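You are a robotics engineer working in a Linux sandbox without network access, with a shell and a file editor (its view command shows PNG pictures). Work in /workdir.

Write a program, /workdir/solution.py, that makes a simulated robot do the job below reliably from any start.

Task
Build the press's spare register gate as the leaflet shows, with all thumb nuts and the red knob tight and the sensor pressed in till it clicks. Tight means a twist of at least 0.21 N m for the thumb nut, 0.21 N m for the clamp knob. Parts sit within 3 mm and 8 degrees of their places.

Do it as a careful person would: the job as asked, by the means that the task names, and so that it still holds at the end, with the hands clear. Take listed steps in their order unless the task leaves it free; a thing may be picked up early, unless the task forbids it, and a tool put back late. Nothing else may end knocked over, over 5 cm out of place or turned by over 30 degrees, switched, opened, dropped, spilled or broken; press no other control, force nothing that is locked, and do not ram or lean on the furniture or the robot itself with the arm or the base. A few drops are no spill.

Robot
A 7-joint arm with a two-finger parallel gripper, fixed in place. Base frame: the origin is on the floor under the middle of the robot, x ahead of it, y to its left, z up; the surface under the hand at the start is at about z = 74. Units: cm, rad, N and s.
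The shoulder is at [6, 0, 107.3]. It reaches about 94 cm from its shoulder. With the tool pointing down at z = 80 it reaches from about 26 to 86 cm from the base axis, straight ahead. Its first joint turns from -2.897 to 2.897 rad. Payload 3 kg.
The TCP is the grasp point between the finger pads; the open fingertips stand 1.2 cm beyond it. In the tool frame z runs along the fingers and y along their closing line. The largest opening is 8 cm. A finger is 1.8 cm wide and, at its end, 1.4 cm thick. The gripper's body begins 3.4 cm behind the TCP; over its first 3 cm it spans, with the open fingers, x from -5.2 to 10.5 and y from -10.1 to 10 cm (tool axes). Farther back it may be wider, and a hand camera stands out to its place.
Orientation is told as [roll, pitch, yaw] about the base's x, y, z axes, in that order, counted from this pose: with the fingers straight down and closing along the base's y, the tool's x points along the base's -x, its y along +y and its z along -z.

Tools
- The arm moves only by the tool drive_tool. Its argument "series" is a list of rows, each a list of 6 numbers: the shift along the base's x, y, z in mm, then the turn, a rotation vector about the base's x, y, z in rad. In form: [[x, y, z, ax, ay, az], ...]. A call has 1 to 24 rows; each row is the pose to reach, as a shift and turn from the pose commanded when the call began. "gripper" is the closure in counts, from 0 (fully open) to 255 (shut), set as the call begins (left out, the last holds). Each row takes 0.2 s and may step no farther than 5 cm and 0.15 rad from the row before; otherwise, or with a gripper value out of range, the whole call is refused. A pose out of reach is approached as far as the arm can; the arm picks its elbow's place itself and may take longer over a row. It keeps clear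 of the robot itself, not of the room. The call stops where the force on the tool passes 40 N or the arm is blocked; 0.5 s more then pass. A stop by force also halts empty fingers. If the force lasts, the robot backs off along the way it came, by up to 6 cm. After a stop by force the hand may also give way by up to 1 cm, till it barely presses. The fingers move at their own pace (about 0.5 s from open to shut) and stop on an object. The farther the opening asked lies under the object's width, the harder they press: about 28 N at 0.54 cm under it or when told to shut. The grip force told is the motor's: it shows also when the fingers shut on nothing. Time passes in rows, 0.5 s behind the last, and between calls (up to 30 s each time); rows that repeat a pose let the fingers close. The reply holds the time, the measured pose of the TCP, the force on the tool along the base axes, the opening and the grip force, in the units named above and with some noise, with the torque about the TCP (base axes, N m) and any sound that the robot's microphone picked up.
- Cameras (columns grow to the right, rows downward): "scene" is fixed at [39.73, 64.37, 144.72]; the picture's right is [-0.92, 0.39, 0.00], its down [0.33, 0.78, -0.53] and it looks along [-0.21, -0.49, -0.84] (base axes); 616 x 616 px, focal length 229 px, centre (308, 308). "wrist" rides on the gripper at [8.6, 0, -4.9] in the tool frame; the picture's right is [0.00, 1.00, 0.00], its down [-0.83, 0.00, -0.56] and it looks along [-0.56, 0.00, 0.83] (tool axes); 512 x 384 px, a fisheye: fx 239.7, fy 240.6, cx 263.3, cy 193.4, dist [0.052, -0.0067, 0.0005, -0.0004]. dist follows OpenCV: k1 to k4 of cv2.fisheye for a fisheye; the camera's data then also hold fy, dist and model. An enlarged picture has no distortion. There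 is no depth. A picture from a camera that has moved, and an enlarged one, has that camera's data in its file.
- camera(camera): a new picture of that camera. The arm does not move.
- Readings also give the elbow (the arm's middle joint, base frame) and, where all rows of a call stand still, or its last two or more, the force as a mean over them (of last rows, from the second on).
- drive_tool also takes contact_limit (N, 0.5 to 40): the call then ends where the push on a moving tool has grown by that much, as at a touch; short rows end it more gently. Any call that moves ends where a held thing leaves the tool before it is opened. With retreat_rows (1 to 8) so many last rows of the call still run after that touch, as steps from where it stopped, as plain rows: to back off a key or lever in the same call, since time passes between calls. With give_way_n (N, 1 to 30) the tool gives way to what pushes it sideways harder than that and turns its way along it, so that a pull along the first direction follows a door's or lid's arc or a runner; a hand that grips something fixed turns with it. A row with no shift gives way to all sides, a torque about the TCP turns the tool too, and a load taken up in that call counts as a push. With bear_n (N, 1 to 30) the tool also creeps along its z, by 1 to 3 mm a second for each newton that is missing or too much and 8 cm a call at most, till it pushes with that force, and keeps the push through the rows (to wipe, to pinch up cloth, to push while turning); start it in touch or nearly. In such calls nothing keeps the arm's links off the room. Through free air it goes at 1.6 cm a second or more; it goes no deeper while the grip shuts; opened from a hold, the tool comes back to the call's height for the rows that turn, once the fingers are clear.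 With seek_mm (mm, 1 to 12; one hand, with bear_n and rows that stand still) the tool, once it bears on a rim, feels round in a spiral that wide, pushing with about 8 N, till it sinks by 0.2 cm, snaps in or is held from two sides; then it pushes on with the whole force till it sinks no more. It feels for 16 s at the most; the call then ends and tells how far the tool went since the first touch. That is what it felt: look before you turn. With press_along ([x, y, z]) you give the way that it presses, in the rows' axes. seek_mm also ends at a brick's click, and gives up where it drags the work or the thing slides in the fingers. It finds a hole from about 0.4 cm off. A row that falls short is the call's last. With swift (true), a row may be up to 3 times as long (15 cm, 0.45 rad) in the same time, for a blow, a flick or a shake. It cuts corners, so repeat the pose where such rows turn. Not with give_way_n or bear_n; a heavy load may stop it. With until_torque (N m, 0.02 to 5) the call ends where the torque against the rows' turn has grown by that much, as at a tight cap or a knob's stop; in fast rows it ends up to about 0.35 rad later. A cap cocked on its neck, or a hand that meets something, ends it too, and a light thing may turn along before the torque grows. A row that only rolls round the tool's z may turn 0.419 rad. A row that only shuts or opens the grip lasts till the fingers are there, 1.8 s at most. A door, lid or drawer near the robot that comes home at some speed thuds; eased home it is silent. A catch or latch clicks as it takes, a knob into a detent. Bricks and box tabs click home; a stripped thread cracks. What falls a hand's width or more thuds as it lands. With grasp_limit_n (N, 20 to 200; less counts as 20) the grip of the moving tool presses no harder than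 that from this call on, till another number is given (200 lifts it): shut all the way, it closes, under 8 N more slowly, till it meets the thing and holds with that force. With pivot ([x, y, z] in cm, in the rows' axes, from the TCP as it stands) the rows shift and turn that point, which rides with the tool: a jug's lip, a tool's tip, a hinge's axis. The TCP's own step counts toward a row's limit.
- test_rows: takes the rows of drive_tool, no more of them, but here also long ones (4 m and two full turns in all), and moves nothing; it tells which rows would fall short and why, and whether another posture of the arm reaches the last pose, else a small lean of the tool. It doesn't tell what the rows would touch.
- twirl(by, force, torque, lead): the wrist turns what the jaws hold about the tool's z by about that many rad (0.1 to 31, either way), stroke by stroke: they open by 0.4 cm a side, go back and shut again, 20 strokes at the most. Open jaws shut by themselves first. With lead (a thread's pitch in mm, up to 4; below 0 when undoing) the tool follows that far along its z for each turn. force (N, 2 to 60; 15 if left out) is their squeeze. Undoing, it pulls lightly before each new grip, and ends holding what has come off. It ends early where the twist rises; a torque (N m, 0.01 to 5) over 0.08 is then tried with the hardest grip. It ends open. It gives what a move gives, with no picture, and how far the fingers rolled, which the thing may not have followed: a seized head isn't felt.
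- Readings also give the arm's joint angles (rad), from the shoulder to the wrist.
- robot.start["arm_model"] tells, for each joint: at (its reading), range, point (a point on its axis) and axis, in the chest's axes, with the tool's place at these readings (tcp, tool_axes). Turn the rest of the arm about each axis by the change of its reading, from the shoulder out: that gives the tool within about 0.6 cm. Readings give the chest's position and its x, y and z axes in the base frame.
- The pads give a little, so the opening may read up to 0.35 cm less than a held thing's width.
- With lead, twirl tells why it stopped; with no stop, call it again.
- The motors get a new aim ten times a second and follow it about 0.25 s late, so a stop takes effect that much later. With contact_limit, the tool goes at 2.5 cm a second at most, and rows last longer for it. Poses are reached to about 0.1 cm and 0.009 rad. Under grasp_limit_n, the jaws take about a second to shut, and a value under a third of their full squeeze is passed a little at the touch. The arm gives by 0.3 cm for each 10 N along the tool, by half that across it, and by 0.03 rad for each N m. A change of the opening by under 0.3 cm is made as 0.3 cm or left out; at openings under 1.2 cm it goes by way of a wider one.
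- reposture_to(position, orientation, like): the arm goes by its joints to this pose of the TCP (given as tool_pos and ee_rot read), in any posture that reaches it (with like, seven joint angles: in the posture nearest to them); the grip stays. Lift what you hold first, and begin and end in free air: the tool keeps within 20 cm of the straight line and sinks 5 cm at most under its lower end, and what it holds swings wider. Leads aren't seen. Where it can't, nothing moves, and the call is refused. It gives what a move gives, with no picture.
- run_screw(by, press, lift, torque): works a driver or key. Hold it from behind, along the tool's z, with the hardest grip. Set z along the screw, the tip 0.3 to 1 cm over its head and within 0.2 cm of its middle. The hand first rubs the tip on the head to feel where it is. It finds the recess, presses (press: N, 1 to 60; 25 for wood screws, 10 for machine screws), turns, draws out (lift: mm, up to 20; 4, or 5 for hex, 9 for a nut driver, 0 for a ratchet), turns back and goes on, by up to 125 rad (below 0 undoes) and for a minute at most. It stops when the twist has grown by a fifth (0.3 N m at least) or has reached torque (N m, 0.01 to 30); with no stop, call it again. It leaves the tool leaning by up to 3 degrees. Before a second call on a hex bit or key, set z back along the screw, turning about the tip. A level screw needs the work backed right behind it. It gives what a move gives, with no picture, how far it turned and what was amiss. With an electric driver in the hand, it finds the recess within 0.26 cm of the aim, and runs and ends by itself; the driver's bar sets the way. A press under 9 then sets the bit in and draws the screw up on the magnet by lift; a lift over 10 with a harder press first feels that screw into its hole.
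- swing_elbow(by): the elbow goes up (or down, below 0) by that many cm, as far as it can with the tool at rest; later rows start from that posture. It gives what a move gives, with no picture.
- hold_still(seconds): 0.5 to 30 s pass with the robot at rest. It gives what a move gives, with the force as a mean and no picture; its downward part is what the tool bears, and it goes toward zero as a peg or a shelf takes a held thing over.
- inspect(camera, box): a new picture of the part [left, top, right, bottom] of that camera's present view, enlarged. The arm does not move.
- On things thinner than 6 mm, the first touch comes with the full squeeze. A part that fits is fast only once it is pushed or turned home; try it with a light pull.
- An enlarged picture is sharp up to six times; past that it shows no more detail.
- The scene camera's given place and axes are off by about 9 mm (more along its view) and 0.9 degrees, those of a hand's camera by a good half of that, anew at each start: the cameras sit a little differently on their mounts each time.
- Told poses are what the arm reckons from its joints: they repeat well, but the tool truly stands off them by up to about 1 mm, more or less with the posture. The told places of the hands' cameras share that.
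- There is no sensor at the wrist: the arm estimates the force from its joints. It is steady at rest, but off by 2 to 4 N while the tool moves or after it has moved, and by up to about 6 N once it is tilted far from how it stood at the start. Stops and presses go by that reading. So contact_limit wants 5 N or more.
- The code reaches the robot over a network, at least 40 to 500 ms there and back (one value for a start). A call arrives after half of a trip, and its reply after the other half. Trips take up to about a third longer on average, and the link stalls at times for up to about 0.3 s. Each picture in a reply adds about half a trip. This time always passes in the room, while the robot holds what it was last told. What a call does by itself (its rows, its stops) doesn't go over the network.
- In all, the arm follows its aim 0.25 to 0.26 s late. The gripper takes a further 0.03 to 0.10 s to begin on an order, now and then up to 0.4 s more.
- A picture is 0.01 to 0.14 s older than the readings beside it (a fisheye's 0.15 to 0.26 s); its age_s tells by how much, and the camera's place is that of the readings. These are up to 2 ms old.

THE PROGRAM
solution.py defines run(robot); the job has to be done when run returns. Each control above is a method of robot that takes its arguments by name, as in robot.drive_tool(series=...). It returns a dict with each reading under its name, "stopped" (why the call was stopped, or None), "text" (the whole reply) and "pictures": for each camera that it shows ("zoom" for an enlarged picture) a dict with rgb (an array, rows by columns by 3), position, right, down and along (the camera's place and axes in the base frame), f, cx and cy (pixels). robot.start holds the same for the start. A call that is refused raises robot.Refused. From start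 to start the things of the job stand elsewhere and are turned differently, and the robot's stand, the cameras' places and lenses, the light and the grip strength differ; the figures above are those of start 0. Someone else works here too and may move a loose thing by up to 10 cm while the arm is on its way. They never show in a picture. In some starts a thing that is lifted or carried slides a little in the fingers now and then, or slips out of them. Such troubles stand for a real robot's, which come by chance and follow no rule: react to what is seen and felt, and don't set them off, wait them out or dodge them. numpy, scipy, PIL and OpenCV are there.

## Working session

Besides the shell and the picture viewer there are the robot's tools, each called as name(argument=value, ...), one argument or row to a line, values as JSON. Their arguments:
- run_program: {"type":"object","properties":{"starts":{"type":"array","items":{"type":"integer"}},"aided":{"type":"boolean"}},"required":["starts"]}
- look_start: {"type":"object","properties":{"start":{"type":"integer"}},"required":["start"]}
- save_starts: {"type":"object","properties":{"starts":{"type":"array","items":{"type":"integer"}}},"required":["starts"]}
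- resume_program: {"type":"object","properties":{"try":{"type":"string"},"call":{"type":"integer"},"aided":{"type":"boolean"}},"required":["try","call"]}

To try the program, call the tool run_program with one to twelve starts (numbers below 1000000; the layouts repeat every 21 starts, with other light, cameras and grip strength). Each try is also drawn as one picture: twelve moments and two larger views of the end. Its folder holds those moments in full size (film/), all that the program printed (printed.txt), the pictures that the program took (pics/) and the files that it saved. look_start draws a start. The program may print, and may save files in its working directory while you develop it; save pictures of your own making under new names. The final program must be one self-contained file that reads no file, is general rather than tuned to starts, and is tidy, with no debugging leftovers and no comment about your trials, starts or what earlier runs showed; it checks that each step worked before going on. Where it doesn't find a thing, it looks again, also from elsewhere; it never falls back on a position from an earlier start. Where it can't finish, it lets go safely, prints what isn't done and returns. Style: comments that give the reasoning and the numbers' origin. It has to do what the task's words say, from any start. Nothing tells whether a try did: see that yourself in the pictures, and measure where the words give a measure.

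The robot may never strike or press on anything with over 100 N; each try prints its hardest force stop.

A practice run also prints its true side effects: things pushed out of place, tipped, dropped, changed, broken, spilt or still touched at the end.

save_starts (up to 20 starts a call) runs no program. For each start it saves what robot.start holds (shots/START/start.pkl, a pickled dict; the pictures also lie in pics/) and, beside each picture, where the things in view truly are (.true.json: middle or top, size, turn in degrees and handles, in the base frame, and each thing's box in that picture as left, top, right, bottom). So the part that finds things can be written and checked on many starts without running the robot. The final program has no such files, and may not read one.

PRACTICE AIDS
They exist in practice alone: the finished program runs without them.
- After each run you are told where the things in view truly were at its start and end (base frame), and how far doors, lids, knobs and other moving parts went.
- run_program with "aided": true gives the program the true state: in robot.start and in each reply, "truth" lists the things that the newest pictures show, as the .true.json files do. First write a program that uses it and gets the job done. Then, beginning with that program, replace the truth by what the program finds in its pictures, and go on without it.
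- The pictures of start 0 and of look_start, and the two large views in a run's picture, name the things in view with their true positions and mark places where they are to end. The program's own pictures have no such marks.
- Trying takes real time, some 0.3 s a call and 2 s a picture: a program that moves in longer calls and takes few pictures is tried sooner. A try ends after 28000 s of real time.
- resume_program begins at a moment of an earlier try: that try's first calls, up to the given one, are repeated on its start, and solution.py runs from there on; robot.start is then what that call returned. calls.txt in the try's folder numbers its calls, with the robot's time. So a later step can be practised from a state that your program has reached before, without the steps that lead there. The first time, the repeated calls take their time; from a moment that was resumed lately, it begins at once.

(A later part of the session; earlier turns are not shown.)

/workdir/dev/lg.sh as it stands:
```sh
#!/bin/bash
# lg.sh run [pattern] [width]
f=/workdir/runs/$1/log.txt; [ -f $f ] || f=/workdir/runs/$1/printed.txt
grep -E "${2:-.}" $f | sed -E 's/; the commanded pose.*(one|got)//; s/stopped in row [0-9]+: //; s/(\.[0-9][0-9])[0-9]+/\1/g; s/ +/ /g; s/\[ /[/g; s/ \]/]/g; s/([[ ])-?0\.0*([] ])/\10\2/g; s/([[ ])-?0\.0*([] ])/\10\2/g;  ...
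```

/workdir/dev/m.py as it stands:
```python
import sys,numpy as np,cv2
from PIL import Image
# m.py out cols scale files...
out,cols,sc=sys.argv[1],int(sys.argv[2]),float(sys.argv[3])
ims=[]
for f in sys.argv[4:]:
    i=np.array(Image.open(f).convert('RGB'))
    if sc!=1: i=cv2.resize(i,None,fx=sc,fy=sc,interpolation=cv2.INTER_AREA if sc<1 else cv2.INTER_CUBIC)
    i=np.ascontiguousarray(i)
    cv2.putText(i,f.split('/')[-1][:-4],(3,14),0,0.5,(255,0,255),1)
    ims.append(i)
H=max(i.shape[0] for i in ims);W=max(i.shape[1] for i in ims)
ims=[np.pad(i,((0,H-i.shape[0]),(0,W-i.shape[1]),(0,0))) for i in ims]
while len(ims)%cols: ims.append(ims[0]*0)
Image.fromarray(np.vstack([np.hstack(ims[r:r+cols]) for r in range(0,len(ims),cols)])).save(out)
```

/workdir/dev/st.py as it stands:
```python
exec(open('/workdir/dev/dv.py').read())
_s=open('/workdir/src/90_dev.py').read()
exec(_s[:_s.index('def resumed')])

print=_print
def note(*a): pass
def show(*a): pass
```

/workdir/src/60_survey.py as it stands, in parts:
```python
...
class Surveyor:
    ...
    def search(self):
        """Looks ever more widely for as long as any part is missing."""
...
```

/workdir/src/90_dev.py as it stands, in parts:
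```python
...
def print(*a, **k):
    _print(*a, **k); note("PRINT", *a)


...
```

```bash
cd /workdir; cat src/65_handle.py src/70_job.py
```

```text
# ---------------------------------------------------------------- handling a part
def displacement(shape, A, B):
    """How far any point of the shape moves from one pose to the other."""
    return norm(apply(A, shape.skin(2.0)) - apply(B, shape.skin(2.0)), axis=1).max()


class Handler(Surveyor):
    def measure(self, thing, grasp):
        """Measures a part from two heights on the way down to it; tells whether it lies where it was known to."""
        arm, scene, known = self.arm, self.scene, thing.pose
        blockers = scene.blockers(thing)
        far = arm.picture(thing.middle, thing.shape.size / 2 + 3)
        thing.pose, merit = scene.locate(thing.kind, known, [far], 1.0, blockers, 0.1)
        note("far", merit, between(known, thing.pose))  # DEV
        if merit > 0.4:
            if displacement(thing.shape, known, thing.pose) > 0.5:
                return False
            arm.glide(shift(z=2) @ thing.pose @ grasp @ shift(z=-2), 2.0, rest=2)
            near = arm.picture(thing.middle, thing.shape.size / 2 + 1)
            windows = (0.25, 0.15, 0.08, 0.08)
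            sigma = np.array([0.3, 0.3, 0.05, 0.005, 0.005, 0.05])
            thing.pose = fit(thing.shape, thing.pose, [far, near], sigma, windows, blockers)[0]
            merit = fit(thing.shape, thing.pose, [near], 0.03 * FLAT, windows[2:], blockers)[1]
            note("near", merit, between(known, thing.pose), "low", apply(thing.pose, thing.shape.skin(0.5))[:, 2].min() - scene.bench, truly(thing))  # DEV
            show("take", [far, near], [thing])  # DEV
        if merit < 0.4:
            show("gone", [far], [thing])  # DEV
            scene.things.remove(thing)
            scene.ghosts.append(Thing(thing.kind, known))
            raise Trouble(f"the {thing.kind.name} is not where it was")
        return True

    def take(self, plan):
        """Grips the part and lifts it; returns False if it has moved so far that it needs a new plan."""
        arm, thing, grasp = self.arm, plan.thing, plan.grasp
        self.spot, arm.sounds = thing.middle, []
        self.travel(shift(z=10) @ thing.pose @ grasp)
        arm.set_opening(plan.width + 2 * plan.play)
        if not self.measure(thing, grasp):
            return False
        tool = thing.pose @ grasp
        arm.follow(line(arm.aim, tool @ shift(z=-2), 0.5) + line(tool @ shift(z=-2), tool, 0.4), contact_limit=7)
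        note("down", arm.stopped, between(tool, arm.tool), arm.force)  # DEV
        there = norm(between(tool, arm.tool)[:3]) < 0.3
        if there:
            arm.set_opening(0)
        note("shut", arm.opening, plan.width, arm.force, arm.squeeze)  # DEV
        if not there or not -0.45 < arm.opening - plan.width < 0.25:
            self.scene.misses.append(tool)
            arm.set_opening(max(plan.width + 2 * plan.play, arm.opening))
            raise Trouble(f"the fingers did not get hold of the {thing.kind.name}")
        # The jaws centre and square the part; the rest of its pose in the hand is as measured.
        off = inv(arm.tool) @ tool
        self.held, self.width = thing, arm.opening
        self.grip = shift(off[0, 3], 0, off[2, 3]) @ turn(y=rotvec(off)[1]) @ inv(grasp)
        arm.rise(3, 0.8, rest=1)
        self.check_grip()
        return True

    def holding(self):
        return self.held is not None and self.arm.opening > self.width - 0.3

    def check_grip(self):
        """Measures how the part lies in the hand; returns the picture."""
        arm, thing = self.arm, self.held
        self.track()
        if not self.holding():
            raise Trouble(f"the {thing.kind.name} slipped out of the hand")
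        pic = arm.picture(thing.middle, min(thing.shape.size / 2 + 1.5, 7))
        # Between the pads a part can only slide, and that mostly downward, or swing about the closing line.
        axes, closing = np.eye(4), arm.tool[:3, 1]
        level = unit(np.cross(closing, (0, 0, 1)))
        axes[:3, :3] = np.c_[level, closing, np.cross(level, closing)]
        pose, support = refit(thing.shape, thing.pose, [pic], np.array([0.07, 0.03, 0.1, 0.005, 0.03, 0.005]),
                              (0.25, 0, 1.2, 0, 0.4, 0), self.scene.blockers(thing), axes)
        was, thing.pose = thing.pose, pose  # DEV
        note("in hand", support, apply(inv(axes), thing.middle - apply(was, thing.shape.middle)), between(was, pose)[3:] @ closing, arm.opening, truly(thing))  # DEV
        show("hand", [pic], [thing])  # DEV
        if support < 0.4:
            raise Trouble(f"the {thing.kind.name} cannot be made out in the hand")
        self.grip = inv(arm.tool) @ pose
        self.track()
        return pic

    def let_go(self, rise):
        self.arm.set_opening(self.width + 0.1 + 2 * RELEASE)
        self.held = None
        self.arm.rise(rise, rest=2)

    def set_down(self, stage):
        """Sets the part down gently at the stage; tells whether the hand had room for that."""
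        arm, thing = self.arm, self.held
        for _ in range(3):
            grip = self.grip
            price, spin = Planner(arm, self.scene, thing).place(stage, self.width, inv(grip), arm.tool)
            if price == np.inf:
                return False
            self.travel(shift(z=2) @ stage @ spin @ inv(grip))
            self.check_grip()
            if displacement(thing.shape, grip, self.grip) < 0.3:
                break
        self.touch_down(stage @ spin @ inv(self.grip))
        thing.pose = stage
        return True

    def touch_down(self, tool):
        self.arm.glide(shift(z=-0.1) @ tool, 0.3, contact_limit=6)
        self.track()
        note("set down", self.arm.stopped, between(tool, self.arm.tool))  # DEV
        self.let_go(5)

    def put_away(self):
        """Sets what the hand holds on a free spot of the bench, as it best can."""
        arm, thing = self.arm, self.held
        planner = Planner(arm, self.scene, thing)
        stages = sorted(planner.stages(table=False),
                        key=lambda stage: planner.place(stage, self.width, inv(self.grip), arm.tool)[0])
        if not stages:
            raise Trouble(f"there is no room to set the {thing.kind.name} down")
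        try:
            self.check_grip()
            if self.set_down(stages[0]):
                return
        except Trouble:
            if not self.holding():
                raise
        # Its pose in the hand is unknown or awkward: the hand keeps its lean and goes down till it touches.
        low = apply(arm.tool, self.carried_points())[:, 2].min()
        tool = shift(*(apply(stages[0], thing.shape.middle) - thing.middle)[:2], self.scene.bench - low) @ arm.tool
        self.travel(shift(z=3) @ tool)
        self.touch_down(shift(z=-1) @ tool)

    def lower(self, goal, gap):
        """Lowers the part to within `gap` of the goal, feeling for the way in where it meets a rim."""
        arm, thing = self.arm, self.held

        def home():
            self.track()
            return thing.middle[2] - apply(goal, thing.shape.middle)[2] < gap

        tool = goal @ inv(self.grip)
        for first in (True, False):
            arm.glide(shift(*(arm.aim - tool)[:2, 3], -0.1) @ tool, 0.25, contact_limit=6)
            note("lowered", arm.stopped is None, between(tool, arm.tool), arm.force)  # DEV
            if not home():
                self.check_grip()           # it may have slid, and so be lower than it seems
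            if first and not home():
                arm.drive([arm.aim] * 2, bear_n=7, seek_mm=3, press_along=[0, 0, -1])
                note("sought", (arm.stopped or "")[:20], between(tool, arm.tool), arm.force)  # DEV
            if home():
                return True
        return False


# ---------------------------------------------------------------- the job
LEAD = 0.125 / (2 * np.pi)      # cm per rad, measured on the studs
TWIST = 0.35                    # N m: the 0.21 asked for, and the error of the arm's reading
# How far over its seat a part is let go: nuts where they meet the thread, the sensor on its catch.
WAITING = {NUT: 0.85, KNOB: 0.85, SENSOR: 0.3}
ATTEMPTS = 8                    # for each step


class Job(Handler):
    def __init__(self, robot):
        super().__init__(robot)
        self.built = {}                 # seat's name: the thing in it
        self.done = set()               # the seats whose parts are also made fast, where they need to be

    def carrier(self, seat):
        return self.scene.base if seat.on is None else self.built[seat.on]

    def goal(self, seat):
        return self.carrier(seat).pose @ seat.pose

    def note_seated(self, seat, thing):
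        thing.seated, self.built[seat.name] = True, thing

    def forget(self, seat):
        self.scene.things.remove(self.built.pop(seat.name))
        self.done.discard(seat.name)

    def sits(self, seat, thing, pics, home=False):
        """Measures the thing in these pictures, and tells whether they show it in that seat, or right `home`."""
        goal, blockers = self.goal(seat), self.scene.blockers(thing)
        pose, support = refit(thing.shape, thing.pose, pics, np.array([0.1, 0.1, 0.07, 0.02, 0.02, 0.02]),
                              (0.25, 0.25, 1.3, 0, 0, 0), blockers)
        x, y, z = apply(pose, thing.shape.middle) - apply(goal, thing.shape.middle)
        colour = self.scene.colour_match(thing.kind, pose, pics, blockers)
        note("sits", seat.name, support, colour, np.array([x, y, z]), between(goal, pose)[3:], truly(Thing(thing.kind, pose)))  # DEV
        show("sits", pics, [Thing(thing.kind, pose)])  # DEV
        high = 0.25 + (0 if home else WAITING.get(seat.kind, 0))
        # The task allows 3 mm and 8 degrees.
        if support < 0.5 or colour < 0.2 or np.hypot(x, y) > 0.3 or not -0.3 < z < high or norm(between(goal, pose)[3:5]) > 0.14:
            return False
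        thing.pose = pose
        return True

    def confirm(self, seat, thing, pics, home=False):
        """Like sits, but in doubt it looks again, from in front of the gate and from behind it."""
        if pics and self.sits(seat, thing, pics, home):
            return True
        point = apply(self.goal(seat), thing.shape.middle)
        ahead = yaw_of(self.scene.base.pose) - np.arctan2(point[1], point[0] - SHOULDER[0])
        pics = [self.look_at(point, 20, thing.shape.size / 2 + 3, wrap(ahead + way + np.array([0, 0.5, -0.5, 1, -1])))
                for way in (0, np.pi)]
        return any(pics) and self.sits(seat, thing, [pic for pic in pics if pic], home)

    def insert(self, seat):
        """Brings the part in the hand over its seat, lowers it in and lets go."""
        arm, scene, thing, carrier = self.arm, self.scene, self.held, self.carrier(seat)
        self.spot = self.goal(seat)[:3, 3]
        for _ in range(4):
            planner, grip = Planner(arm, scene, thing), self.grip
            if seat.kind in SCREWED:
                price, spin, stroke = planner.arc(self.goal(seat), self.width, inv(grip))
            else:
                price, spin = planner.place(self.goal(seat), self.width, inv(grip), arm.tool)
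            if price == np.inf:
                raise Trouble(f"the {thing.kind.name} lies badly in the hand")
            self.travel(shift(z=seat.entry + 1.0) @ self.goal(seat) @ spin @ inv(grip))
            pics = [self.check_grip()]
            if displacement(thing.shape, grip, self.grip) > 0.3:
                continue
            # The seat is measured from where the part was, so that the camera's errors cancel.
            pics.append(arm.picture())
            seen, support = fit(carrier.shape, carrier.pose, pics, np.array([0.1, 0.1, 0.05, 0.002, 0.002, 0.004]),
                                (0.25, 0.15, 0.08, 0.08), scene.blockers(carrier))
            goal = seen @ seat.pose @ spin
            note("carrier", support, goal[:3, 3] - (self.goal(seat) @ spin)[:3, 3], between(carrier.pose, seen)[3:])  # DEV
            show("hover", pics, [thing, Thing(carrier.kind, seen)])  # DEV
            arm.glide(shift(z=seat.entry + 0.25) @ goal @ inv(self.grip), 0.3, rest=2)
            if self.lower(shift(z=WAITING.get(seat.kind, 0)) @ goal, 0.2):
                break
        else:
            raise Trouble(f"the {thing.kind.name} does not go in")
        if seat.kind in SCREWED:            # a first stroke under a light push starts it on the thread
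            arm.drive(arm.rolls(stroke), bear_n=6)
        self.let_go(0 if seat.kind in SCREWED else 3)
        thing.pose = shift(z=WAITING.get(seat.kind, 0)) @ goal @ inv(spin)
        if not self.confirm(seat, thing, [arm.picture(thing.middle, min(thing.shape.size / 2 + 2, 9))]):
            scene.things.remove(thing)
            raise Trouble(f"the {thing.kind.name} is not in its seat")
        self.note_seated(seat, thing)

    def tighten(self, seat):
        """Runs the nut down stroke by stroke, in the arc that the towers leave free, until it is tight.

        The pads slip round a nut at 0.35 to 0.55 N m, by the grip's strength: more than is asked for,
        and less than harms the thread.  So a nut at which the twist has risen gets some whole strokes more.
        """
        arm, thing, goal = self.arm, self.built[seat.name], self.goal(seat)
        (_, _, z), _, width, _ = HOLDS[thing.kind][0]
        grasp = shift(z=z + 0.55) @ DOWN
        price, spin, stroke = Planner(arm, self.scene, thing).arc(goal, width, grasp)
        if price == np.inf:
            raise Trouble(f"there is no room to turn the {seat.name}")
        start, height = goal @ spin @ grasp, max(thing.pose[2, 3] - goal[2, 3], 0)
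        if norm((arm.tool - shift(z=height) @ start)[:3, 3]) > 0.6:
            arm.set_opening(width + 2 * PLAY)
            self.travel(shift(z=height) @ start)
        stops, turned, unseen = 0, 0, 0
        while turned < 90:                  # twice the thread's length
            back = polar(arm.aim)[3] - polar(start)[3]
            arm.follow(arm.rolls(back) + [shift(z=height) @ start], gripper=counts(width + 2 * PLAY))
            if stops == 5 or unseen > 10:
                thing.pose, unseen = shift(z=height) @ goal, 0
                if not self.sits(seat, thing, [arm.picture(thing.middle, 3)]):
                    self.forget(seat)
                    raise Trouble(f"the {seat.name} is not on its stud")
                height = max(thing.pose[2, 3] - goal[2, 3], 0)
            if stops == 5:
                break
            before = arm.tool
            if stops >= 3:
                arm.drive(arm.rolls(min(stroke, 1.2)), gripper=255, until_torque=2 * TWIST)
            elif turned > 10 and height > 0.7:          # it has not taken the thread yet
                arm.set_opening(0)
                arm.drive(arm.rolls(stroke), bear_n=6)
            else:
                arm.drive(arm.rolls(stroke), gripper=255, until_torque=TWIST)
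            rolled = abs(between(before, arm.tool)[5])
            if arm.stopped or stops: note("  stroke", rolled, (arm.stopped or "")[-75:-40], arm.force, arm.torque[2], arm.opening, height)  # DEV
            if stops >= 3 or (arm.stopped and height < 0.3 and arm.opening > width - 0.45):
                stops += 1
            height, turned, unseen = max(height - LEAD * rolled, 0), turned + max(rolled, 0.5), unseen + max(rolled, 2 * bool(arm.stopped))
            start = shift(*0.3 * (arm.tool - start)[:2, 3]) @ start        # the stud pulls the hand to its axis
        arm.set_opening(width + 2 * PLAY)
        note("  tight", stops, height, turned, stroke)  # DEV
        arm.rise(3)
        if stops < 5 or height > 0.25:
            raise Trouble(f"the {seat.name} does not come tight")

    def press(self, seat):
        """Pushes the sensor home with the shut fingertips, a little harder each time until it clicks."""
        arm, thing, goal = self.arm, self.built[seat.name], self.goal(seat)
        grasp = shift(z=thing.shape.high[2] + 1.2) @ DOWN
        price, spin = Planner(arm, self.scene, thing).place(goal, 0, grasp, arm.tool)
        if price == np.inf:
            raise Trouble("the hand cannot get over the sensor")
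        tool = goal @ spin @ grasp
        arm.set_opening(0)
        self.travel(shift(z=0.8) @ tool)
        for push in (14, 23, 31):           # no push fit takes over 30 N
            touched = not arm.glide(shift(z=-1.3) @ tool, 0.08, contact_limit=push)
            note("pressed", push, between(tool, arm.tool), arm.force, arm.sounds)  # DEV
            arm.glide(shift(z=0.8) @ tool, 1.0, rest=1)
            if not touched or any("snap" in sound or "click" in sound for sound in arm.sounds):
                break
        arm.glide(shift(z=3) @ tool, 1.0, rest=2)
        thing.pose = goal
        if not (touched and self.confirm(seat, thing, [arm.picture(thing.middle, 4)], True)):
            self.forget(seat)
            raise Trouble("the sensor did not go home")

    def choose(self, seat):
        """The next move toward that seat."""
        arm, scene, goal = self.arm, self.scene, self.goal(seat)
        planners = [Planner(arm, scene, thing) for thing in scene.loose([seat.kind])]
        plan = min(filter(None, (p.carry(p.thing.pose, goal) for p in planners)), key=lambda p: p.price, default=None)
        if plan is None or plan.price > DETOUR:
            plan = next(filter(None, (p.detour(goal) for p in planners)), plan)
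        # A part that lies on the base would be in the way, or be shut in by the rollers.
        for thing in scene.loose():
            if scene.on_base(thing) and not (plan and plan.thing is thing):
                planner = Planner(arm, scene, thing)
                if away := planner.cheapest(thing.pose, planner.stages(table=False)):
                    return away
        if plan is None:
            raise Trouble(f"no way was found to take a {seat.kind.name}")
        return plan

    def install(self, seat):
        for _ in range(8):
            if seat.name in self.built:
                break
            plan = self.choose(seat)
            note("plan", plan.thing.kind.name, plan.price, plan.thing.middle, "pitch", np.degrees(np.arccos(-(plan.thing.pose @ plan.grasp)[2, 2])), plan.stage is not None and plan.stage[:3, 3])  # DEV
            if not self.take(plan):
                continue
            if plan.stage is None:
                self.insert(seat)
            elif not self.set_down(plan.stage):
                self.put_away()
        if seat.name not in self.built:
            raise Trouble(f"no {seat.kind.name} came to lie so that it could be put in")
        if seat.kind in SCREWED:
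            self.tighten(seat)
        if seat.kind is SENSOR:
            self.press(seat)
        self.done.add(seat.name)

    def free_hand(self):
        """Leaves the hand empty and out of touch."""
        self.track()
        if self.held is not None and not self.holding():
            self.spot = self.held.middle
            self.scene.things.remove(self.held)
            self.held = None
        self.arm.rise(4, contact_limit=15)
        if self.held is not None:
            thing = self.held
            self.put_away()
            self.spot = thing.middle

    def recover(self, seat):
        """After a mishap: frees the hand and finds out where things are now, looking ever more widely."""
        scene = self.scene
        self.free_hand()
        self.arm.set_opening(8)
        if self.spot is not None:
            if seat.name not in self.built and scene.missing(seat.kind) and norm((self.spot - self.goal(seat)[:3, 3])[:2]) < 3:
                thing = Thing(seat.kind, self.goal(seat))
                if self.confirm(seat, thing, []):       # it fell into its seat
                    scene.things.append(thing)
                    self.note_seated(seat, thing)
            self.look_round(self.spot)
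        self.search()

    def persist(self, seat):
        for attempt in range(ATTEMPTS):
            try:
                if attempt:
                    self.recover(seat)
                return self.install(seat)
            except Trouble as trouble:
                print(f"{seat.name}: {trouble}")
        raise Trouble(f"the {seat.name} failed {ATTEMPTS} times")

    def review(self):
        """Looks the gate over; tells whether the parts that nothing shuts in are all still in their seats."""
        middle = apply(self.scene.base.pose, (0, 0, 6))
        self.arm.set_opening(8)
        pics = [self.look_at(middle, 30, 16, turns) for turns in ((0, -0.8), (1.6, 0.8), (3.0, 2.4))]
        for seat in SEATS:
            if seat.kind in (FINGER, NUT, SENSOR, PAD, KNOB):
                if not self.confirm(seat, self.built[seat.name], [pic for pic in pics if pic], True):
                    print(f"{seat.name}: it is no longer in its seat")
                    self.spot = self.goal(seat)[:3, 3]
                    self.forget(seat)
        return len(self.done) == len(SEATS)

    def build(self):
        self.survey(self.find_base())
        self.search()
        for _ in range(2):
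            for seat in SEATS:
                if seat.name not in self.done:
                    checkpoint(self, seat.name)  # DEV
                    self.persist(seat)
            checkpoint(self, "review")  # DEV
            if self.review():
                break

    def withdraw(self):
        """Puts down whatever the hand still holds, and leaves it well over the gate."""
        arm = self.arm
        try:
            self.free_hand()
        except Trouble as trouble:
            print(trouble)
            if self.held is not None:       # the nearest support is the safest
                self.touch_down(shift(z=self.scene.bench - arm.aim[2, 3]) @ arm.aim)
        arm.rise(max(BENCH + 30 - arm.tool[2, 3], 1), 2.5)


def run(robot):
    job = Job(robot)
    job = resumed(job)  # DEV
    try:
        job.build()
    except Trouble as trouble:
        print(f"Stopped: {trouble}.")
    job.withdraw()
    left = [seat.name for seat in SEATS if seat.name not in job.done]
    print(f"Not done: {', '.join(left)}." if left else "The gate is built.")
```

```bash
cd /workdir; cat src/90_dev.py; cat dev/t23.py dev/t22.py dev/t19.py dev/dv.py
```

```text
# ---- development only
import copyreg, io, os, pickle, time, glob
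from PIL import Image
np.set_printoptions(suppress=True, linewidth=220, precision=3)
KINDS = {k.name: k for k in list(globals().values()) if isinstance(k, Kind)}
STATE = dict(calls=0, time=0.0, shown=0, t0=time.time())


_print = print


def note(*a):
    with open("log.txt", "a") as f:
        _print(f"[{STATE['calls']} {STATE['time']:.0f}s]", *[round(float(x), 3) if isinstance(x, (float, np.floating)) else x for x in a], file=f)


def print(*a, **k):
    _print(*a, **k); note("PRINT", *a)


def truly(thing):
    ts = [t for t in STATE.get("truth") or [] if t["name"] == thing.kind.name]
    if not ts: return ""
    t = min(ts, key=lambda t: norm(t["centre"] - thing.middle))
    return f"T{np.round(t['centre'] - thing.middle, 2)} {t.get('tilt')}"


def show(name, pics, things):
    ims = []
    for p in pics:
        im = p.rgb.copy()
        for t in things:
            P, _ = t.shape.outline(apply(inv(t.pose), p.eye), 4 / p.scale(t.middle))
            W = apply(t.pose, P)
            u = p.project(W[apply(inv(p.pose), W)[:, 2] > 1])
            u = np.round(u[p.inside(u)]).astype(int)
            im[u[:, 1], u[:, 0]] = (255, 0, 255)
        ims.append(im)
    Image.fromarray(np.hstack(ims)).save(f"v{STATE['calls']:03d}_{name}.jpg", quality=92)


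class Counting:
    def __init__(self, robot):
        self.inner, self.start, self.Refused = robot, robot.start, robot.Refused

    def __getattr__(self, name):
        def call(**k):
            r = getattr(self.inner, name)(**k)
            STATE["calls"] += 1
            if r.get("truth"): STATE["truth"] = r["truth"]["things"] if isinstance(r["truth"], dict) else r["truth"]
            for l in r.get("text", "").splitlines():
                if l.startswith("heard"): print(STATE["calls"], l)
            if r.get("stopped") and "as was asked" not in r["stopped"] and "amount asked" not in r["stopped"] and "it sank" not in r["stopped"]: note("STOP", r["stopped"])
            STATE["time"] = r.get("time", STATE["time"])
            return r
        return call


class Saver(pickle.Pickler):
    def persistent_id(self, o):
        if isinstance(o, Kind): return ("kind", o.name)
        if isinstance(o, Shape): return ("shape", next(k.name for k in KINDS.values() if k.shape is o))
        if isinstance(o, Counting): return ("robot", "")
        if isinstance(o, type) and o.__name__ in ("Thing", "Scene", "Arm", "Job", "Plan", "Seat"): return ("class", o.__name__)


def checkpoint(job, name):
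    note("=====", name, f"real {time.time() - STATE['t0']:.0f}s")
    with open(f"state{STATE['calls']:03d}.pkl", "wb") as f:
        Saver(f).dump((STATE["calls"], job))


_Job = Job


def load_job(path, robot):
    class Loader(pickle.Unpickler):
        def persistent_load(self, pid):
            return {"kind": lambda n: KINDS[n], "shape": lambda n: KINDS[n].shape, "robot": lambda n: robot,
                    "class": lambda n: globals()[n]}[pid[0]](pid[1])
    STATE["calls"], job = Loader(open(path, "rb")).load()
    job.__dict__.setdefault("done", set(job.built)); job.__dict__.setdefault("spot", None); job.arm.__dict__.setdefault("sounds", []); job.scene.__dict__.setdefault("misses", [])
    return job


def resumed(job):
    return job


_run = run


def run(robot):
    global resumed, Job
    robot = Counting(robot)
    if "arm_model" not in robot.start or robot.start.get("time", 0) > 0:
        job = load_job(open("/workdir/dev/resume.txt").read().strip(), robot)
        Job = lambda r: job
        job.find_base = lambda: None
        real_survey = job.survey
        def first(pics=()):
            del job.survey, job.find_base
        job.survey = first
    try:
        _run(robot)
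    except SystemExit:
        note("exit")
    except Exception:
        import traceback; print(traceback.format_exc()[-900:])
    print(f"real {time.time() - STATE['t0']:.0f}s")
    Job = _Job
exec(open('/workdir/dev/st.py').read())
def dry(path):
    j=load_job(path,None); S=j.scene; out=f'{path.split("/")[1]} n{len(S.things)} c{len(S.clutter)}: '; t=time.time()
    lean=lambda T:int(round(np.degrees(np.arccos(-T[2,2]))))
    for seat in SEATS:
        if seat.name in j.built: continue
        for k in range(5):
            try: p=j.choose(seat)
            except Trouble: 
                out+=f'{seat.kind.name.split()[-1]} NONE; '
                if not S.loose([seat.kind]): S.things.append(Thing(seat.kind,np.eye(4)))
                p=Plan(0,S.loose([seat.kind])[0],0,0,None,None); break
            if p.price>2 or p.stage is not None: out+=f'{p.thing.kind.name.split()[-1]} {p.price:.1f}/{lean(p.thing.pose@p.grasp)}/w{p.width}'+('t' if p.play<.3 else '')+('->S ' if p.stage is not None else '; ')
            if p.stage is None: break
            p.thing.pose=p.stage
        th=p.thing; th.pose=j.goal(seat); th.seated=True; j.built[seat.name]=th
        if seat.kind in SCREWED: out+=f'arc{Planner(j.arm,S,th).arc(th.pose,HOLDS[th.kind][0][2],shift(z=1.55)@DOWN)[2]:.1f} '
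    print(out,round(time.time()-t),flush=True)
if __name__=='__main__':
    for r in sys.argv[1:]: dry(sorted(glob.glob(f'runs/{r}/state*.pkl'))[0])
exec(open('/workdir/dev/st.py').read())
def plot(S,c,r=22,px=420,extra=()):
    R=Relief(S,np.array(c),2*r/400,(0,)); h=R.widened[0]-S.bench
    im=cv2.applyColorMap(np.clip(np.sqrt(np.maximum(h,0)/14)*255,0,255).astype(np.uint8),cv2.COLORMAP_TURBO)[::-1,::-1,::-1]
    return np.ascontiguousarray(im)
if __name__=='__main__':
    j0=load_job('runs/022_start0/state026.pkl',None); j2=load_job(glob.glob('runs/022_start2/state0*.pkl')[0],None)
    b=max(j0.scene.of(BLOCK),key=lambda t:t.middle[0]); s=j2.scene.of(SENSOR)[0]
    sheet([plot(j0.scene,b.middle,16),plot(j2.scene,s.middle,16)],2)
    for j,t in ((j0,b),(j2,s)):
        pl=Planner(j.arm,j.scene,t); print(t.kind.name,t.middle)
        rows=[]
        for price,w,G in grasps(t.kind):
            turns,pr=pl.options(t.pose,G,j.arm.tool)
            for T in (t.pose@turns@G if len(turns) else []):
                g=pl.gaps(t.pose,T[None],w+2*PLAY)[0,0]; sl=min(j.arm.slack(np.array([T,shift(z=8)@T])))
                rows.append((min(g,.3)+min(sl,.3),w,apply(inv(t.pose)@T,(0,0,.5)).round(1),round(np.degrees(np.arccos(-T[2,2]))),round(polar(T)[3],1),round(g,2),round(sl,2)))
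        for r in sorted(rows,key=lambda r:-r[0])[:8]: print(*r[1:])
exec(open('/workdir/dev/st.py').read())
def zooms(run):
    calls=[int(l.split()[0]) for l in open(f'runs/{run}/calls.txt') if l.split()[-1]=='inspect']
    return dict(zip(calls,sorted(glob.glob(f'runs/{run}/pics/*_zoom.png'),key=lambda f:int(f.split('/')[-1][:-9]))))
if __name__=='__main__':
  for run,items in (('018_start1',[(247,FINGER,2.8),(249,FINGER,2.8),(265,FINGER,2.8),(285,FINGER,2.8),(302,FINGER,2.8),(353,BLOCK,2.75),(355,BLOCK,2.75),(370,BLOCK,2.75),(372,BLOCK,2.75)]),('018_start8',[(266,FINGER,2.8),(268,FINGER,2.8),(303,FINGER,2.8),(369,BLOCK,2.75),(371,BLOCK,2.75)])):
    job=load_job(glob.glob(f'runs/{run}/state026.pkl')[0],None); Z=zooms(run)
    for call,kind,z in items:
        p=Picture(load(Z[call]),CAMERA,job.arm.mount); p.hand=[(hand_shape(0.8 if kind is FINGER else 1.6),np.eye(4))]
        grip=inv(shift(z=z)@DOWN@shift(z=-.5)); out=[]
        for b in (0,.08,.12):
            kind.shape.bevel=b
            pose,s=fit(kind.shape,grip,[p],np.array([.3,.1,.3,.005,.1,.005]),(.4,.3,.2,.1,.06,.06))
            out+=[f'{s:.2f}',np.round(np.r_[apply(pose,(0,0,z)),rotvec(pose@inv(grip))[1]],2)]
        print(call,kind.name[:6],*out)
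import json, glob, sys, time, pickle, os
from PIL import Image
for f in sorted(glob.glob('/workdir/src/[0-8]*.py')): exec(compile(open(f).read(),f,'exec'))
np.set_printoptions(suppress=True,linewidth=200,precision=3)
def load(f):
    d=json.load(open(f[:-4]+'.json')); d['rgb']=np.array(Image.open(f).convert('RGB')); return d
def told_of(d):
    T=shift(*d["position"]); T[:3,:3]=Rotation.from_matrix(np.c_[d["right"],d["down"],d["along"]]).as_matrix(); return T
def Pic(d,m): return Picture(d,told_of(d),m)
def note(*a): pass
def overlay(p,items,sc=1,step=0.1,col=(255,0,255)):
    im=cv2.resize(p.rgb,None,fx=sc,fy=sc,interpolation=cv2.INTER_CUBIC)
    for sh,T in items:
        P,_=sh.outline(apply(inv(T),p.eye),max(step,2.5/sc/p.scale(apply(T,sh.middle))))
        for u in (p.project(apply(T,P))+.5)*sc-.5:
            if 0<=u[0]<im.shape[1]-1 and 0<=u[1]<im.shape[0]-1: im[int(round(u[1])),int(round(u[0]))]=col
    return im
def sheet(ims,cols,f='/workdir/view/a.png'):
    H=max(i.shape[0] for i in ims);W=max(i.shape[1] for i in ims)
    ims=[np.pad(i,((0,H-i.shape[0]),(0,W-i.shape[1]),(0,0))) for i in ims]
    while len(ims)%cols: ims.append(ims[0]*0)
    Image.fromarray(np.vstack([np.hstack(ims[r:r+cols]) for r in range(0,len(ims),cols)])).save(f)
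def crop(pics,shape,pose,txt='',size=220,extra=()):
    c=apply(pose,shape.middle)
    p=max(pics,key=lambda p:(p.inside(p.project(c),15) and apply(inv(p.pose),c)[2]>0)*p.scale(c))
    sc=max(1,min(4,size/(p.scale(c)*(shape.size+3))))
    im=overlay(p,[(shape,pose)]+list(extra),sc); u=(p.project(c)*sc).astype(int)
    im=np.pad(im,((size,size),(size,size),(0,0))); u=np.clip(u,0,im.shape[0]-2*size)
    im=im[u[1]+size//2:u[1]+size//2+size,u[0]+size//2:u[0]+size//2+size].copy()
    cv2.putText(im,txt,(2,12),0,.42,(255,255,0)); return im
```

```bash
cd /workdir; cat dev/st.py; dev/lg.sh 024_start11 "STOP|PRINT|=====" 170 | head -70
```

```text
exec(open('/workdir/dev/dv.py').read())
_s=open('/workdir/src/90_dev.py').read()
exec(_s[:_s.index('def resumed')])

print=_print
def note(*a): pass
def show(*a): pass
26 ===== head stop bar real 93s
44 ===== left bar nut real 132s
123 ===== right bar nut real 260s
233 ===== stop finger 1 real 433s
250 ===== stop finger 2 real 453s
267 ===== stop finger 3 real 471s
284 ===== stop finger 4 real 489s
316 ===== drive roller real 530s
333 ===== pinch roller real 557s
350 ===== left block real 576s
369 ===== right block real 599s
390 ===== left spring real 625s
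407 ===== right spring real 648s
416 PRINT right spring: the pinch spring lies badly in the hand
445 ===== bridge bar real 712s
462 ===== left bridge nut real 738s
521 ===== right bridge nut real 830s
578 ===== sheet sensor real 938s
621 PRINT 621 heard: snap
624 ===== jogger pad real 1034s
642 ===== side guide real 1059s
657 STOP the force on the tool passed its limit at 40 N (the readings are from after the stop)
659 ===== clamp knob real 1084s
761 ===== review real 1217s
770 PRINT The gate is built.
770 PRINT real 1230s
```

View /workdir/start0/pics/000_scene.png

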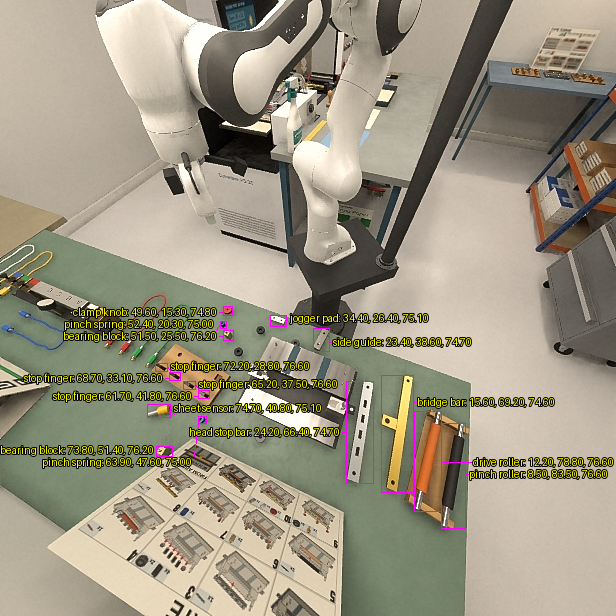

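```bash
cd /workdir; dev/lg.sh 024_start11 "^\[(6[4-6][0-9]|4[01][0-9]|42[0-9]) " 200 | head -60; sed -n 645,662p runs/024_start11/calls.txt | cut -c1-200
```

```text
401 in hand .99 [0 0 0] 0 1.51 T[-.04 .06 -.08] 1
402 carrier .73 [.02 0 -.02] [0 0 0]
404 lowered True [-.01 .04 .09 0 0 0] [1.2 -1.4 3.9]
407 sits left spring .93 .86 [0 .06 .02] [0 .01 0] T[-.06 .02 .04] 0
407 ===== right spring real 648s
407 plan pinch spring .39 [16.12 38.54 75.04] pitch 0 False
410 far 1.0 [.03 -.02 0 0 0 0]
412 near .95 [.03 -.01 0 0 0 0] low .01 T[-.06 -.03 -.04] 0
413 down None [0 -.02 -.02 0 0 0] [1.4 1.4 0]
414 shut 1.53 1.6 [1.4 1.3 .1] 31.6
416 in hand 1.0 [.01 .01 .01] 0 1.53 T[-.08 .03 0] 0
416 PRINT right spring: the pinch spring lies badly in the hand
418 in hand 1.0 [0 0 0] 0 1.51 T[-.07 -.02 -.06] 0
420 in hand 1.0 [0 0 0] 0 1.51 T[-.04 .09 -.02] 0
421 set down None [.04 .03 .01 0 0 0]
428 plan pinch spring .21 [47.11 20.19 75.02] pitch 0 False
642 sits jogger pad .98 .93 [0 -.05 -.07] [0 0 0] T[-.03 -.06 .04] 0
642 ===== side guide real 1059s
642 plan side guide 1.26 [33.65 26.54 74.71] pitch 0 False
645 far .74 [-.13 -.02 -.09 0 0 0]
647 near .87 [-.18 0 -.17 0 0 0] low -.19 T[.12 .05 .16] 0
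648 down None [.03 .03 -.03 0 0 0] [1.1 1. -.5]
649 shut 2.37 2.4 [1.1 1.8 .2] 31.0
651 in hand .96 [.02 .01 .07] 0 2.37 T[.11 -.03 .11] 0
653 in hand .91 [0 0 .01] 0 2.37 T[-.14 -.01 .05] 1
654 carrier .91 [-.02 0 -.06] [0 0 0]
656 lowered True [.03 .03 -.01 0 0 0] [1.6 1.9 -.5]
657 STOP the force on the tool passed its limit at 40 N (the readings are from after the stop)
659 sits side guide .89 .73 [-.03 0 -.09] [0 0 0] T[-.12 .03 .06] 0
659 ===== clamp knob real 1084s
659 plan clamp knob .47 [71.05 40.89 74.83] pitch 15.00 [48.47 21.54 74.02]
662 far .79 [-.08 -.04 0 0 0 0]
664 near .78 [-.10 -.02 .01 0 0 0] low .01 T[-.05 .04 -.05] 0
665 down None [.01 -.01 -.04 0 0 0] [1.8 1. 1.1]
666 shut 3.11 3.2 [1.9 .9 1.2] 31.1
668 in hand .94 [.04 .01 0] 0 3.11 T[-.08 .01 -.06] 0
645 1122.8 s inspect
646 1124.7 s drive_tool
647 1124.8 s inspect
648 1127.4 s drive_tool
649 1128.6 s drive_tool
650 1130.1 s drive_tool
651 1130.2 s inspect
652 1135.3 s drive_tool
653 1135.4 s inspect
654 1135.5 s inspect
655 1137.2 s drive_tool
656 1140.4 s drive_tool
657 1141.2 s drive_tool
658 1143.3 s drive_tool
659 1143.3 s inspect
660 1149.1 s drive_tool
661 1150.2 s drive_tool
662 1150.3 s inspect
```

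```bash
cd /workdir; dev/lg.sh 024_start2 "STOP|PRINT|=====|plan|found|gone" 170 | sed -n 24,100p
```

```text
138 ===== right bar nut real 281s
138 plan thumb nut 1.03 [73.67 -7.13 74.79] pitch 0 False
230 ===== stop finger 1 real 432s
230 plan stop finger .07 [66.76 1.73 76.62] pitch .06 False
247 ===== stop finger 2 real 452s
247 plan stop finger .03 [67.10 -3.87 76.62] pitch .06 False
266 ===== stop finger 3 real 479s
266 plan stop finger .04 [67.46 -9.52 76.61] pitch .06 False
283 ===== stop finger 4 real 498s
283 plan stop finger .05 [67.85 -15.03 76.59] pitch .06 False
302 ===== drive roller real 528s
302 plan drive roller .77 [50.86 60.55 76.58] pitch 0 False
321 ===== pinch roller real 563s
321 plan pinch roller .27 [50.47 66.57 76.57] pitch 14.99 False
338 ===== left block real 583s
338 plan bearing block .74 [54.63 2.87 76.26] pitch 15.00 False
355 ===== right block real 602s
355 plan bearing block .94 [39.15 10.01 76.24] pitch 14.99 False
363 STOP the held thing left the tool
363 PRINT right block: the bearing block slipped out of the hand
369 found bearing block [-18.44 -15.33 .84] [0 1. 0] .42
369 PRINT right block: no way was found to take a bearing block
375 PRINT right block: no way was found to take a bearing block
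381 PRINT right block: no way was found to take a bearing block
387 PRINT right block: no way was found to take a bearing block
393 PRINT right block: no way was found to take a bearing block
399 PRINT right block: no way was found to take a bearing block
405 PRINT right block: no way was found to take a bearing block
405 PRINT Stopped: the right block failed 8 times.
407 PRINT Not done: right block, left spring, right spring, bridge bar, left bridge nut, right bridge nut, sheet sensor, jogger pad, side guide, clamp knob.
407 PRINT real 767s
```

```bash
cd /workdir; ls runs/024_start11 | grep -v "^v[0-9]" | tr '\n' ' '; ls runs/024_start11/v6[45]*; ls runs/024_start11/film
```

```text
calls.txt film film.png log.txt pics printed.txt solution.py state026.pkl state044.pkl state123.pkl state233.pkl state250.pkl state267.pkl state284.pkl state316.pkl state333.pkl state350.pkl state369.pkl state390.pkl state407.pkl state445.pkl state462.pkl state521.pkl state578.pkl state624.pkl state642.pkl state659.pkl state761.pkl runs/024_start11/v642_sits.jpg
runs/024_start11/v647_take.jpg
runs/024_start11/v651_hand.jpg
runs/024_start11/v653_hand.jpg
runs/024_start11/v654_hover.jpg
runs/024_start11/v659_sits.jpg
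00_0s.png
01_43s.png
02_109s.png
03_155s.png
04_217s.png
05_305s.png
06_470s.png
07_647s.png
08_844s.png
09_988s.png
10_1155s.png
11_1326s.png
```

```bash
cd /workdir; python dev/m.py view/a.png 2 0.9 runs/024_start11/v647_take.jpg runs/024_start11/v654_hover.jpg runs/024_start11/v653_hand.jpg runs/024_start11/v659_sits.jpg
```

```text
(no output)
```

View /workdir/view/a.png

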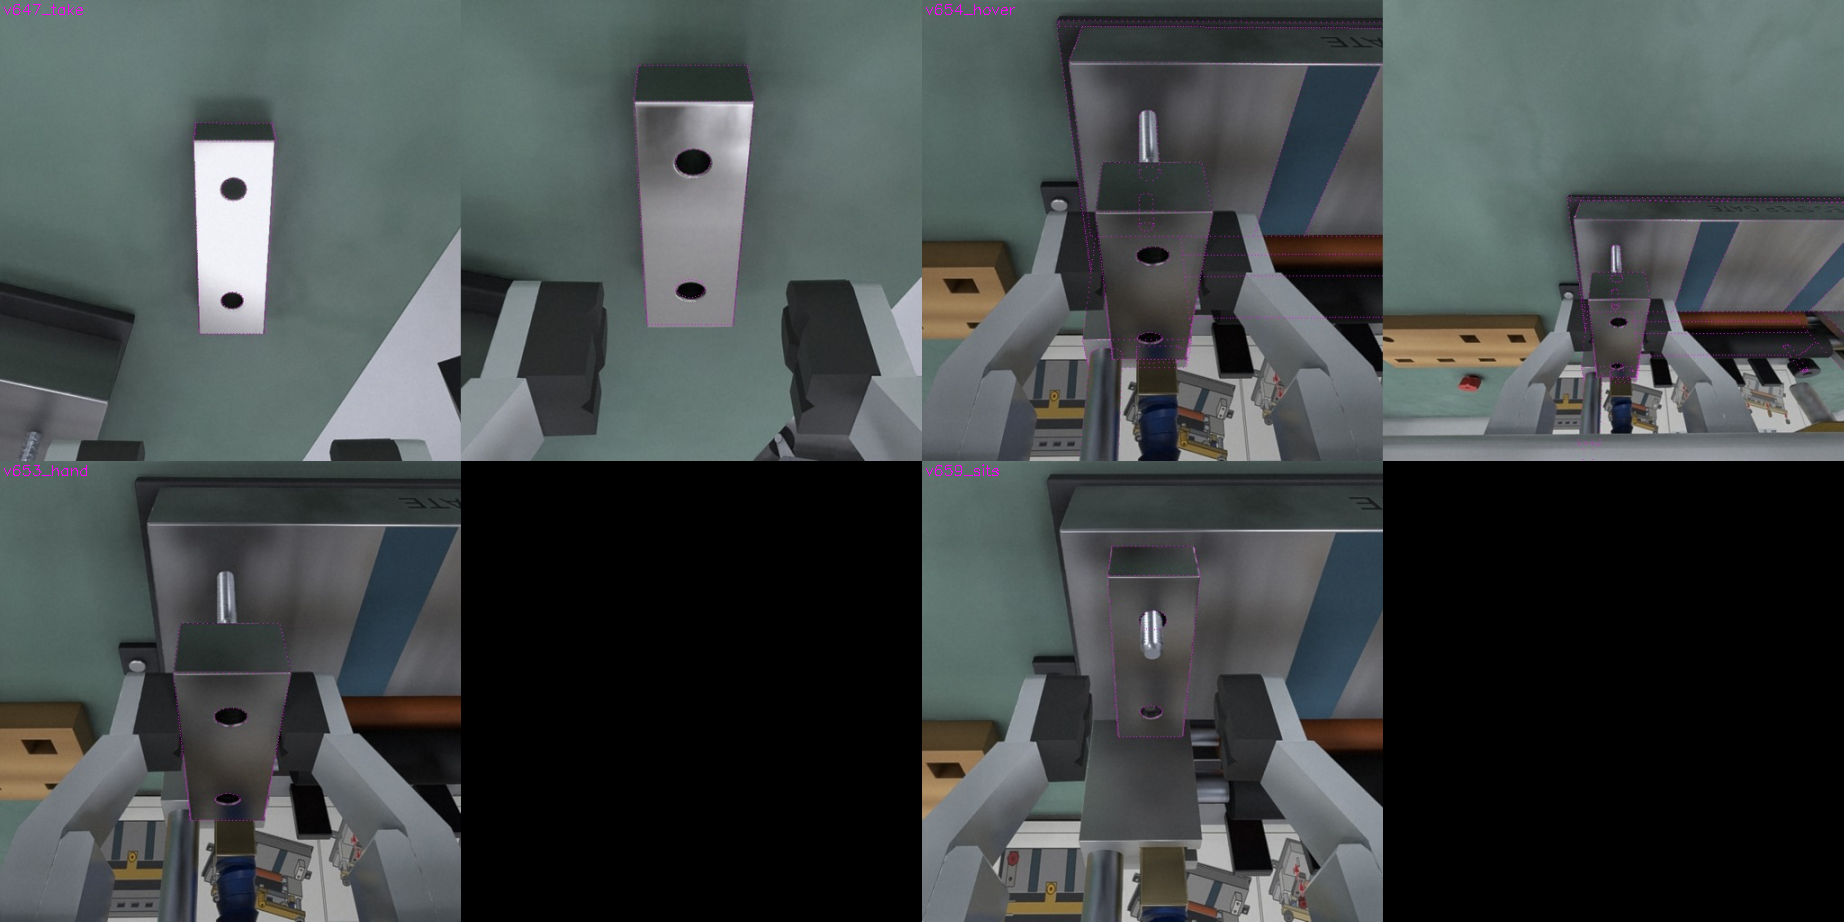

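```bash
cd /workdir; cat > dev/t24.py <<'EOF'
import re,sys,glob,collections,numpy as np
D=collections.defaultdict(lambda: collections.defaultdict(list))
for r in sys.argv[1:]:
  for f in glob.glob(f'/workdir/runs/{r}*/log.txt'):
    kind=None
    for l in open(f):
        m=re.search(r'\] plan (\D+) \d',l)
        if m: kind=m.group(1)
        T=re.search(r'T\[([^\]]+)\]',l); T=np.array(T.group(1).split(),float) if T else None
        if '] near' in l:
            D[kind]['low'].append(float(re.search(r'low (\S+)',l).group(1)))
            D[kind]['nearS'].append(float(l.split()[3]))
            if T is not None: D[kind]['nearT'].append(T[2])
        if '] in hand' in l:
            D[kind]['handS'].append(float(l.split()[4]))
            if T is not None: D[kind]['handT'].append(T[2])
        if '] sits' in l:
            m=re.search(r'sits \D+(?:\d )?([\d.]+) ([\d.]+) \[([^\]]+)\]',l)
            D[kind]['sitsS'].append(float(m.group(1)))
            if T is not None: D[kind]['sitsT'].append(T[2])
for k,d in D.items():
    print(f'{k:14s}',*[f'{n} {np.mean(v):.2f}±{np.std(v):.2f}' if n[-1]!='S' else f'{n} {np.mean(v):.2f}/{np.min(v):.2f}' for n,v in d.items()])
EOF
python dev/t24.py 024 023 022; dev/lg.sh 024_start10 "STOP|PRINT|=====|plan|found|gone" 170 | tail -32; dev/lg.sh 024_start0 "STOP|PRINT|=====|plan|found|gone" 170 | tail -22 | head -8
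```

```text
head stop bar  low 0.07±0.03 nearS 0.99/0.96 nearT -0.08±0.02 handS 0.96/0.91 handT -0.08±0.02 sitsS 0.93/0.90 sitsT -0.06±0.01
thumb nut      low 0.06±0.03 nearS 0.77/0.70 handS 0.77/0.67 sitsS 0.77/0.68 nearT -0.08±0.01 handT -4.32±1.28 sitsT -3.75±0.28
stop finger    low 0.52±0.15 nearS 0.95/0.90 nearT 0.05±0.02 handS 0.92/0.77 handT 0.00±0.05 sitsS 0.91/0.84 sitsT -0.02±0.05
drive roller   low 1.38±0.02 nearS 0.89/0.86 nearT 0.02±0.01 handS 0.87/0.83 handT -0.05±0.04 sitsS 0.92/0.89 sitsT -0.06±0.02
pinch roller   low 1.35±0.03 nearS 0.90/0.87 nearT 0.04±0.02 handS 0.90/0.83 handT -0.01±0.05 sitsS 0.83/0.73 sitsT -0.00±0.02
bearing block  low -0.06±0.02 nearS 0.85/0.81 nearT 0.01±0.04 handS 0.77/0.67 handT 0.02±0.06 sitsS 0.81/0.70 sitsT -0.04±0.03
pinch spring   low 0.02±0.03 nearS 0.96/0.95 nearT -0.03±0.01 handS 0.98/0.94 handT -0.07±0.04 sitsS 0.88/0.81 sitsT 0.00±0.03
bridge bar     low -0.04±0.02 nearS 0.87/0.82 nearT 0.03±0.00 handS 0.93/0.88 handT 0.02±0.02 sitsS 0.91/0.90 sitsT 0.04±0.00
sheet sensor   low -0.01±0.01 nearS 0.84/0.80 nearT -0.01±0.01 handS 0.85/0.77 handT -0.00±0.03 sitsS 0.86/0.74 sitsT 0.04±0.04
jogger pad     low -0.10±0.00 nearS 0.98/0.98 nearT 0.06±0.00 handS 0.89/0.83 handT 0.00±0.00 sitsS 0.98/0.98 sitsT 0.04±0.00
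side guide     low -0.20±0.00 nearS 0.87/0.87 nearT 0.16±0.00 handS 0.94/0.91 handT 0.08±0.03 sitsS 0.90/0.90 sitsT 0.06±0.00
clamp knob     low 0.00±0.02 nearS 0.80/0.78 nearT -0.03±0.02 handS 0.94/0.92 handT 0.00±0.04 sitsS 0.84/0.73 sitsT -0.00±0.04
274 ===== stop finger 3 real 482s
274 plan stop finger .02 [62.82 28.99 76.57] pitch .06 False
291 ===== stop finger 4 real 502s
291 plan stop finger .03 [66.66 24.35 76.59] pitch .06 False
308 ===== drive roller real 523s
308 plan drive roller .76 [16.34 73.39 76.58] pitch 0 False
325 ===== pinch roller real 549s
325 plan pinch roller .06 [12.11 77.66 76.58] pitch .01 False
342 ===== left block real 572s
342 plan bearing block .71 [63.71 37.64 76.21] pitch 14.99 False
359 ===== right block real 593s
359 plan bearing block .87 [69.91 32.07 76.22] pitch 14.99 False
380 ===== left spring real 623s
380 plan pinch spring .21 [47.23 19.45 74.99] pitch 0 False
397 ===== right spring real 644s
397 plan pinch spring .27 [57.59 39.69 75.00] pitch 0 False
414 ===== bridge bar real 666s
414 plan bridge bar 1.33 [17.38 63.95 74.59] pitch .02 False
431 ===== left bridge nut real 704s
431 plan thumb nut 1.57 [52.63 46.56 74.78] pitch 0 False
491 ===== right bridge nut real 817s
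491 PRINT right bridge nut: no way was found to take a thumb nut
497 PRINT right bridge nut: no way was found to take a thumb nut
503 PRINT right bridge nut: no way was found to take a thumb nut
509 PRINT right bridge nut: no way was found to take a thumb nut
515 PRINT right bridge nut: no way was found to take a thumb nut
521 PRINT right bridge nut: no way was found to take a thumb nut
527 PRINT right bridge nut: no way was found to take a thumb nut
533 PRINT right bridge nut: no way was found to take a thumb nut
533 PRINT Stopped: the right bridge nut failed 8 times.
535 PRINT Not done: right bridge nut, sheet sensor, jogger pad, side guide, clamp knob.
535 PRINT real 908s
338 ===== left block real 543s
338 plan bearing block .74 [51.45 25.51 76.24] pitch 15.00 False
355 ===== right block real 569s
355 plan bearing block 4.70 [73.76 51.36 76.25] pitch 45.00 [48.44 28.64 73.99]
357 PRINT right block: the arm did not get where it should: out of reach
363 plan bearing block 4.71 [73.76 51.38 76.24] pitch 45.00 [48.44 28.64 73.99]
364 PRINT right block: the arm did not get where it should: out of reach
370 plan bearing block 4.84 [73.78 51.38 76.22] pitch 45.00 [48.44 28.64 73.99]
```

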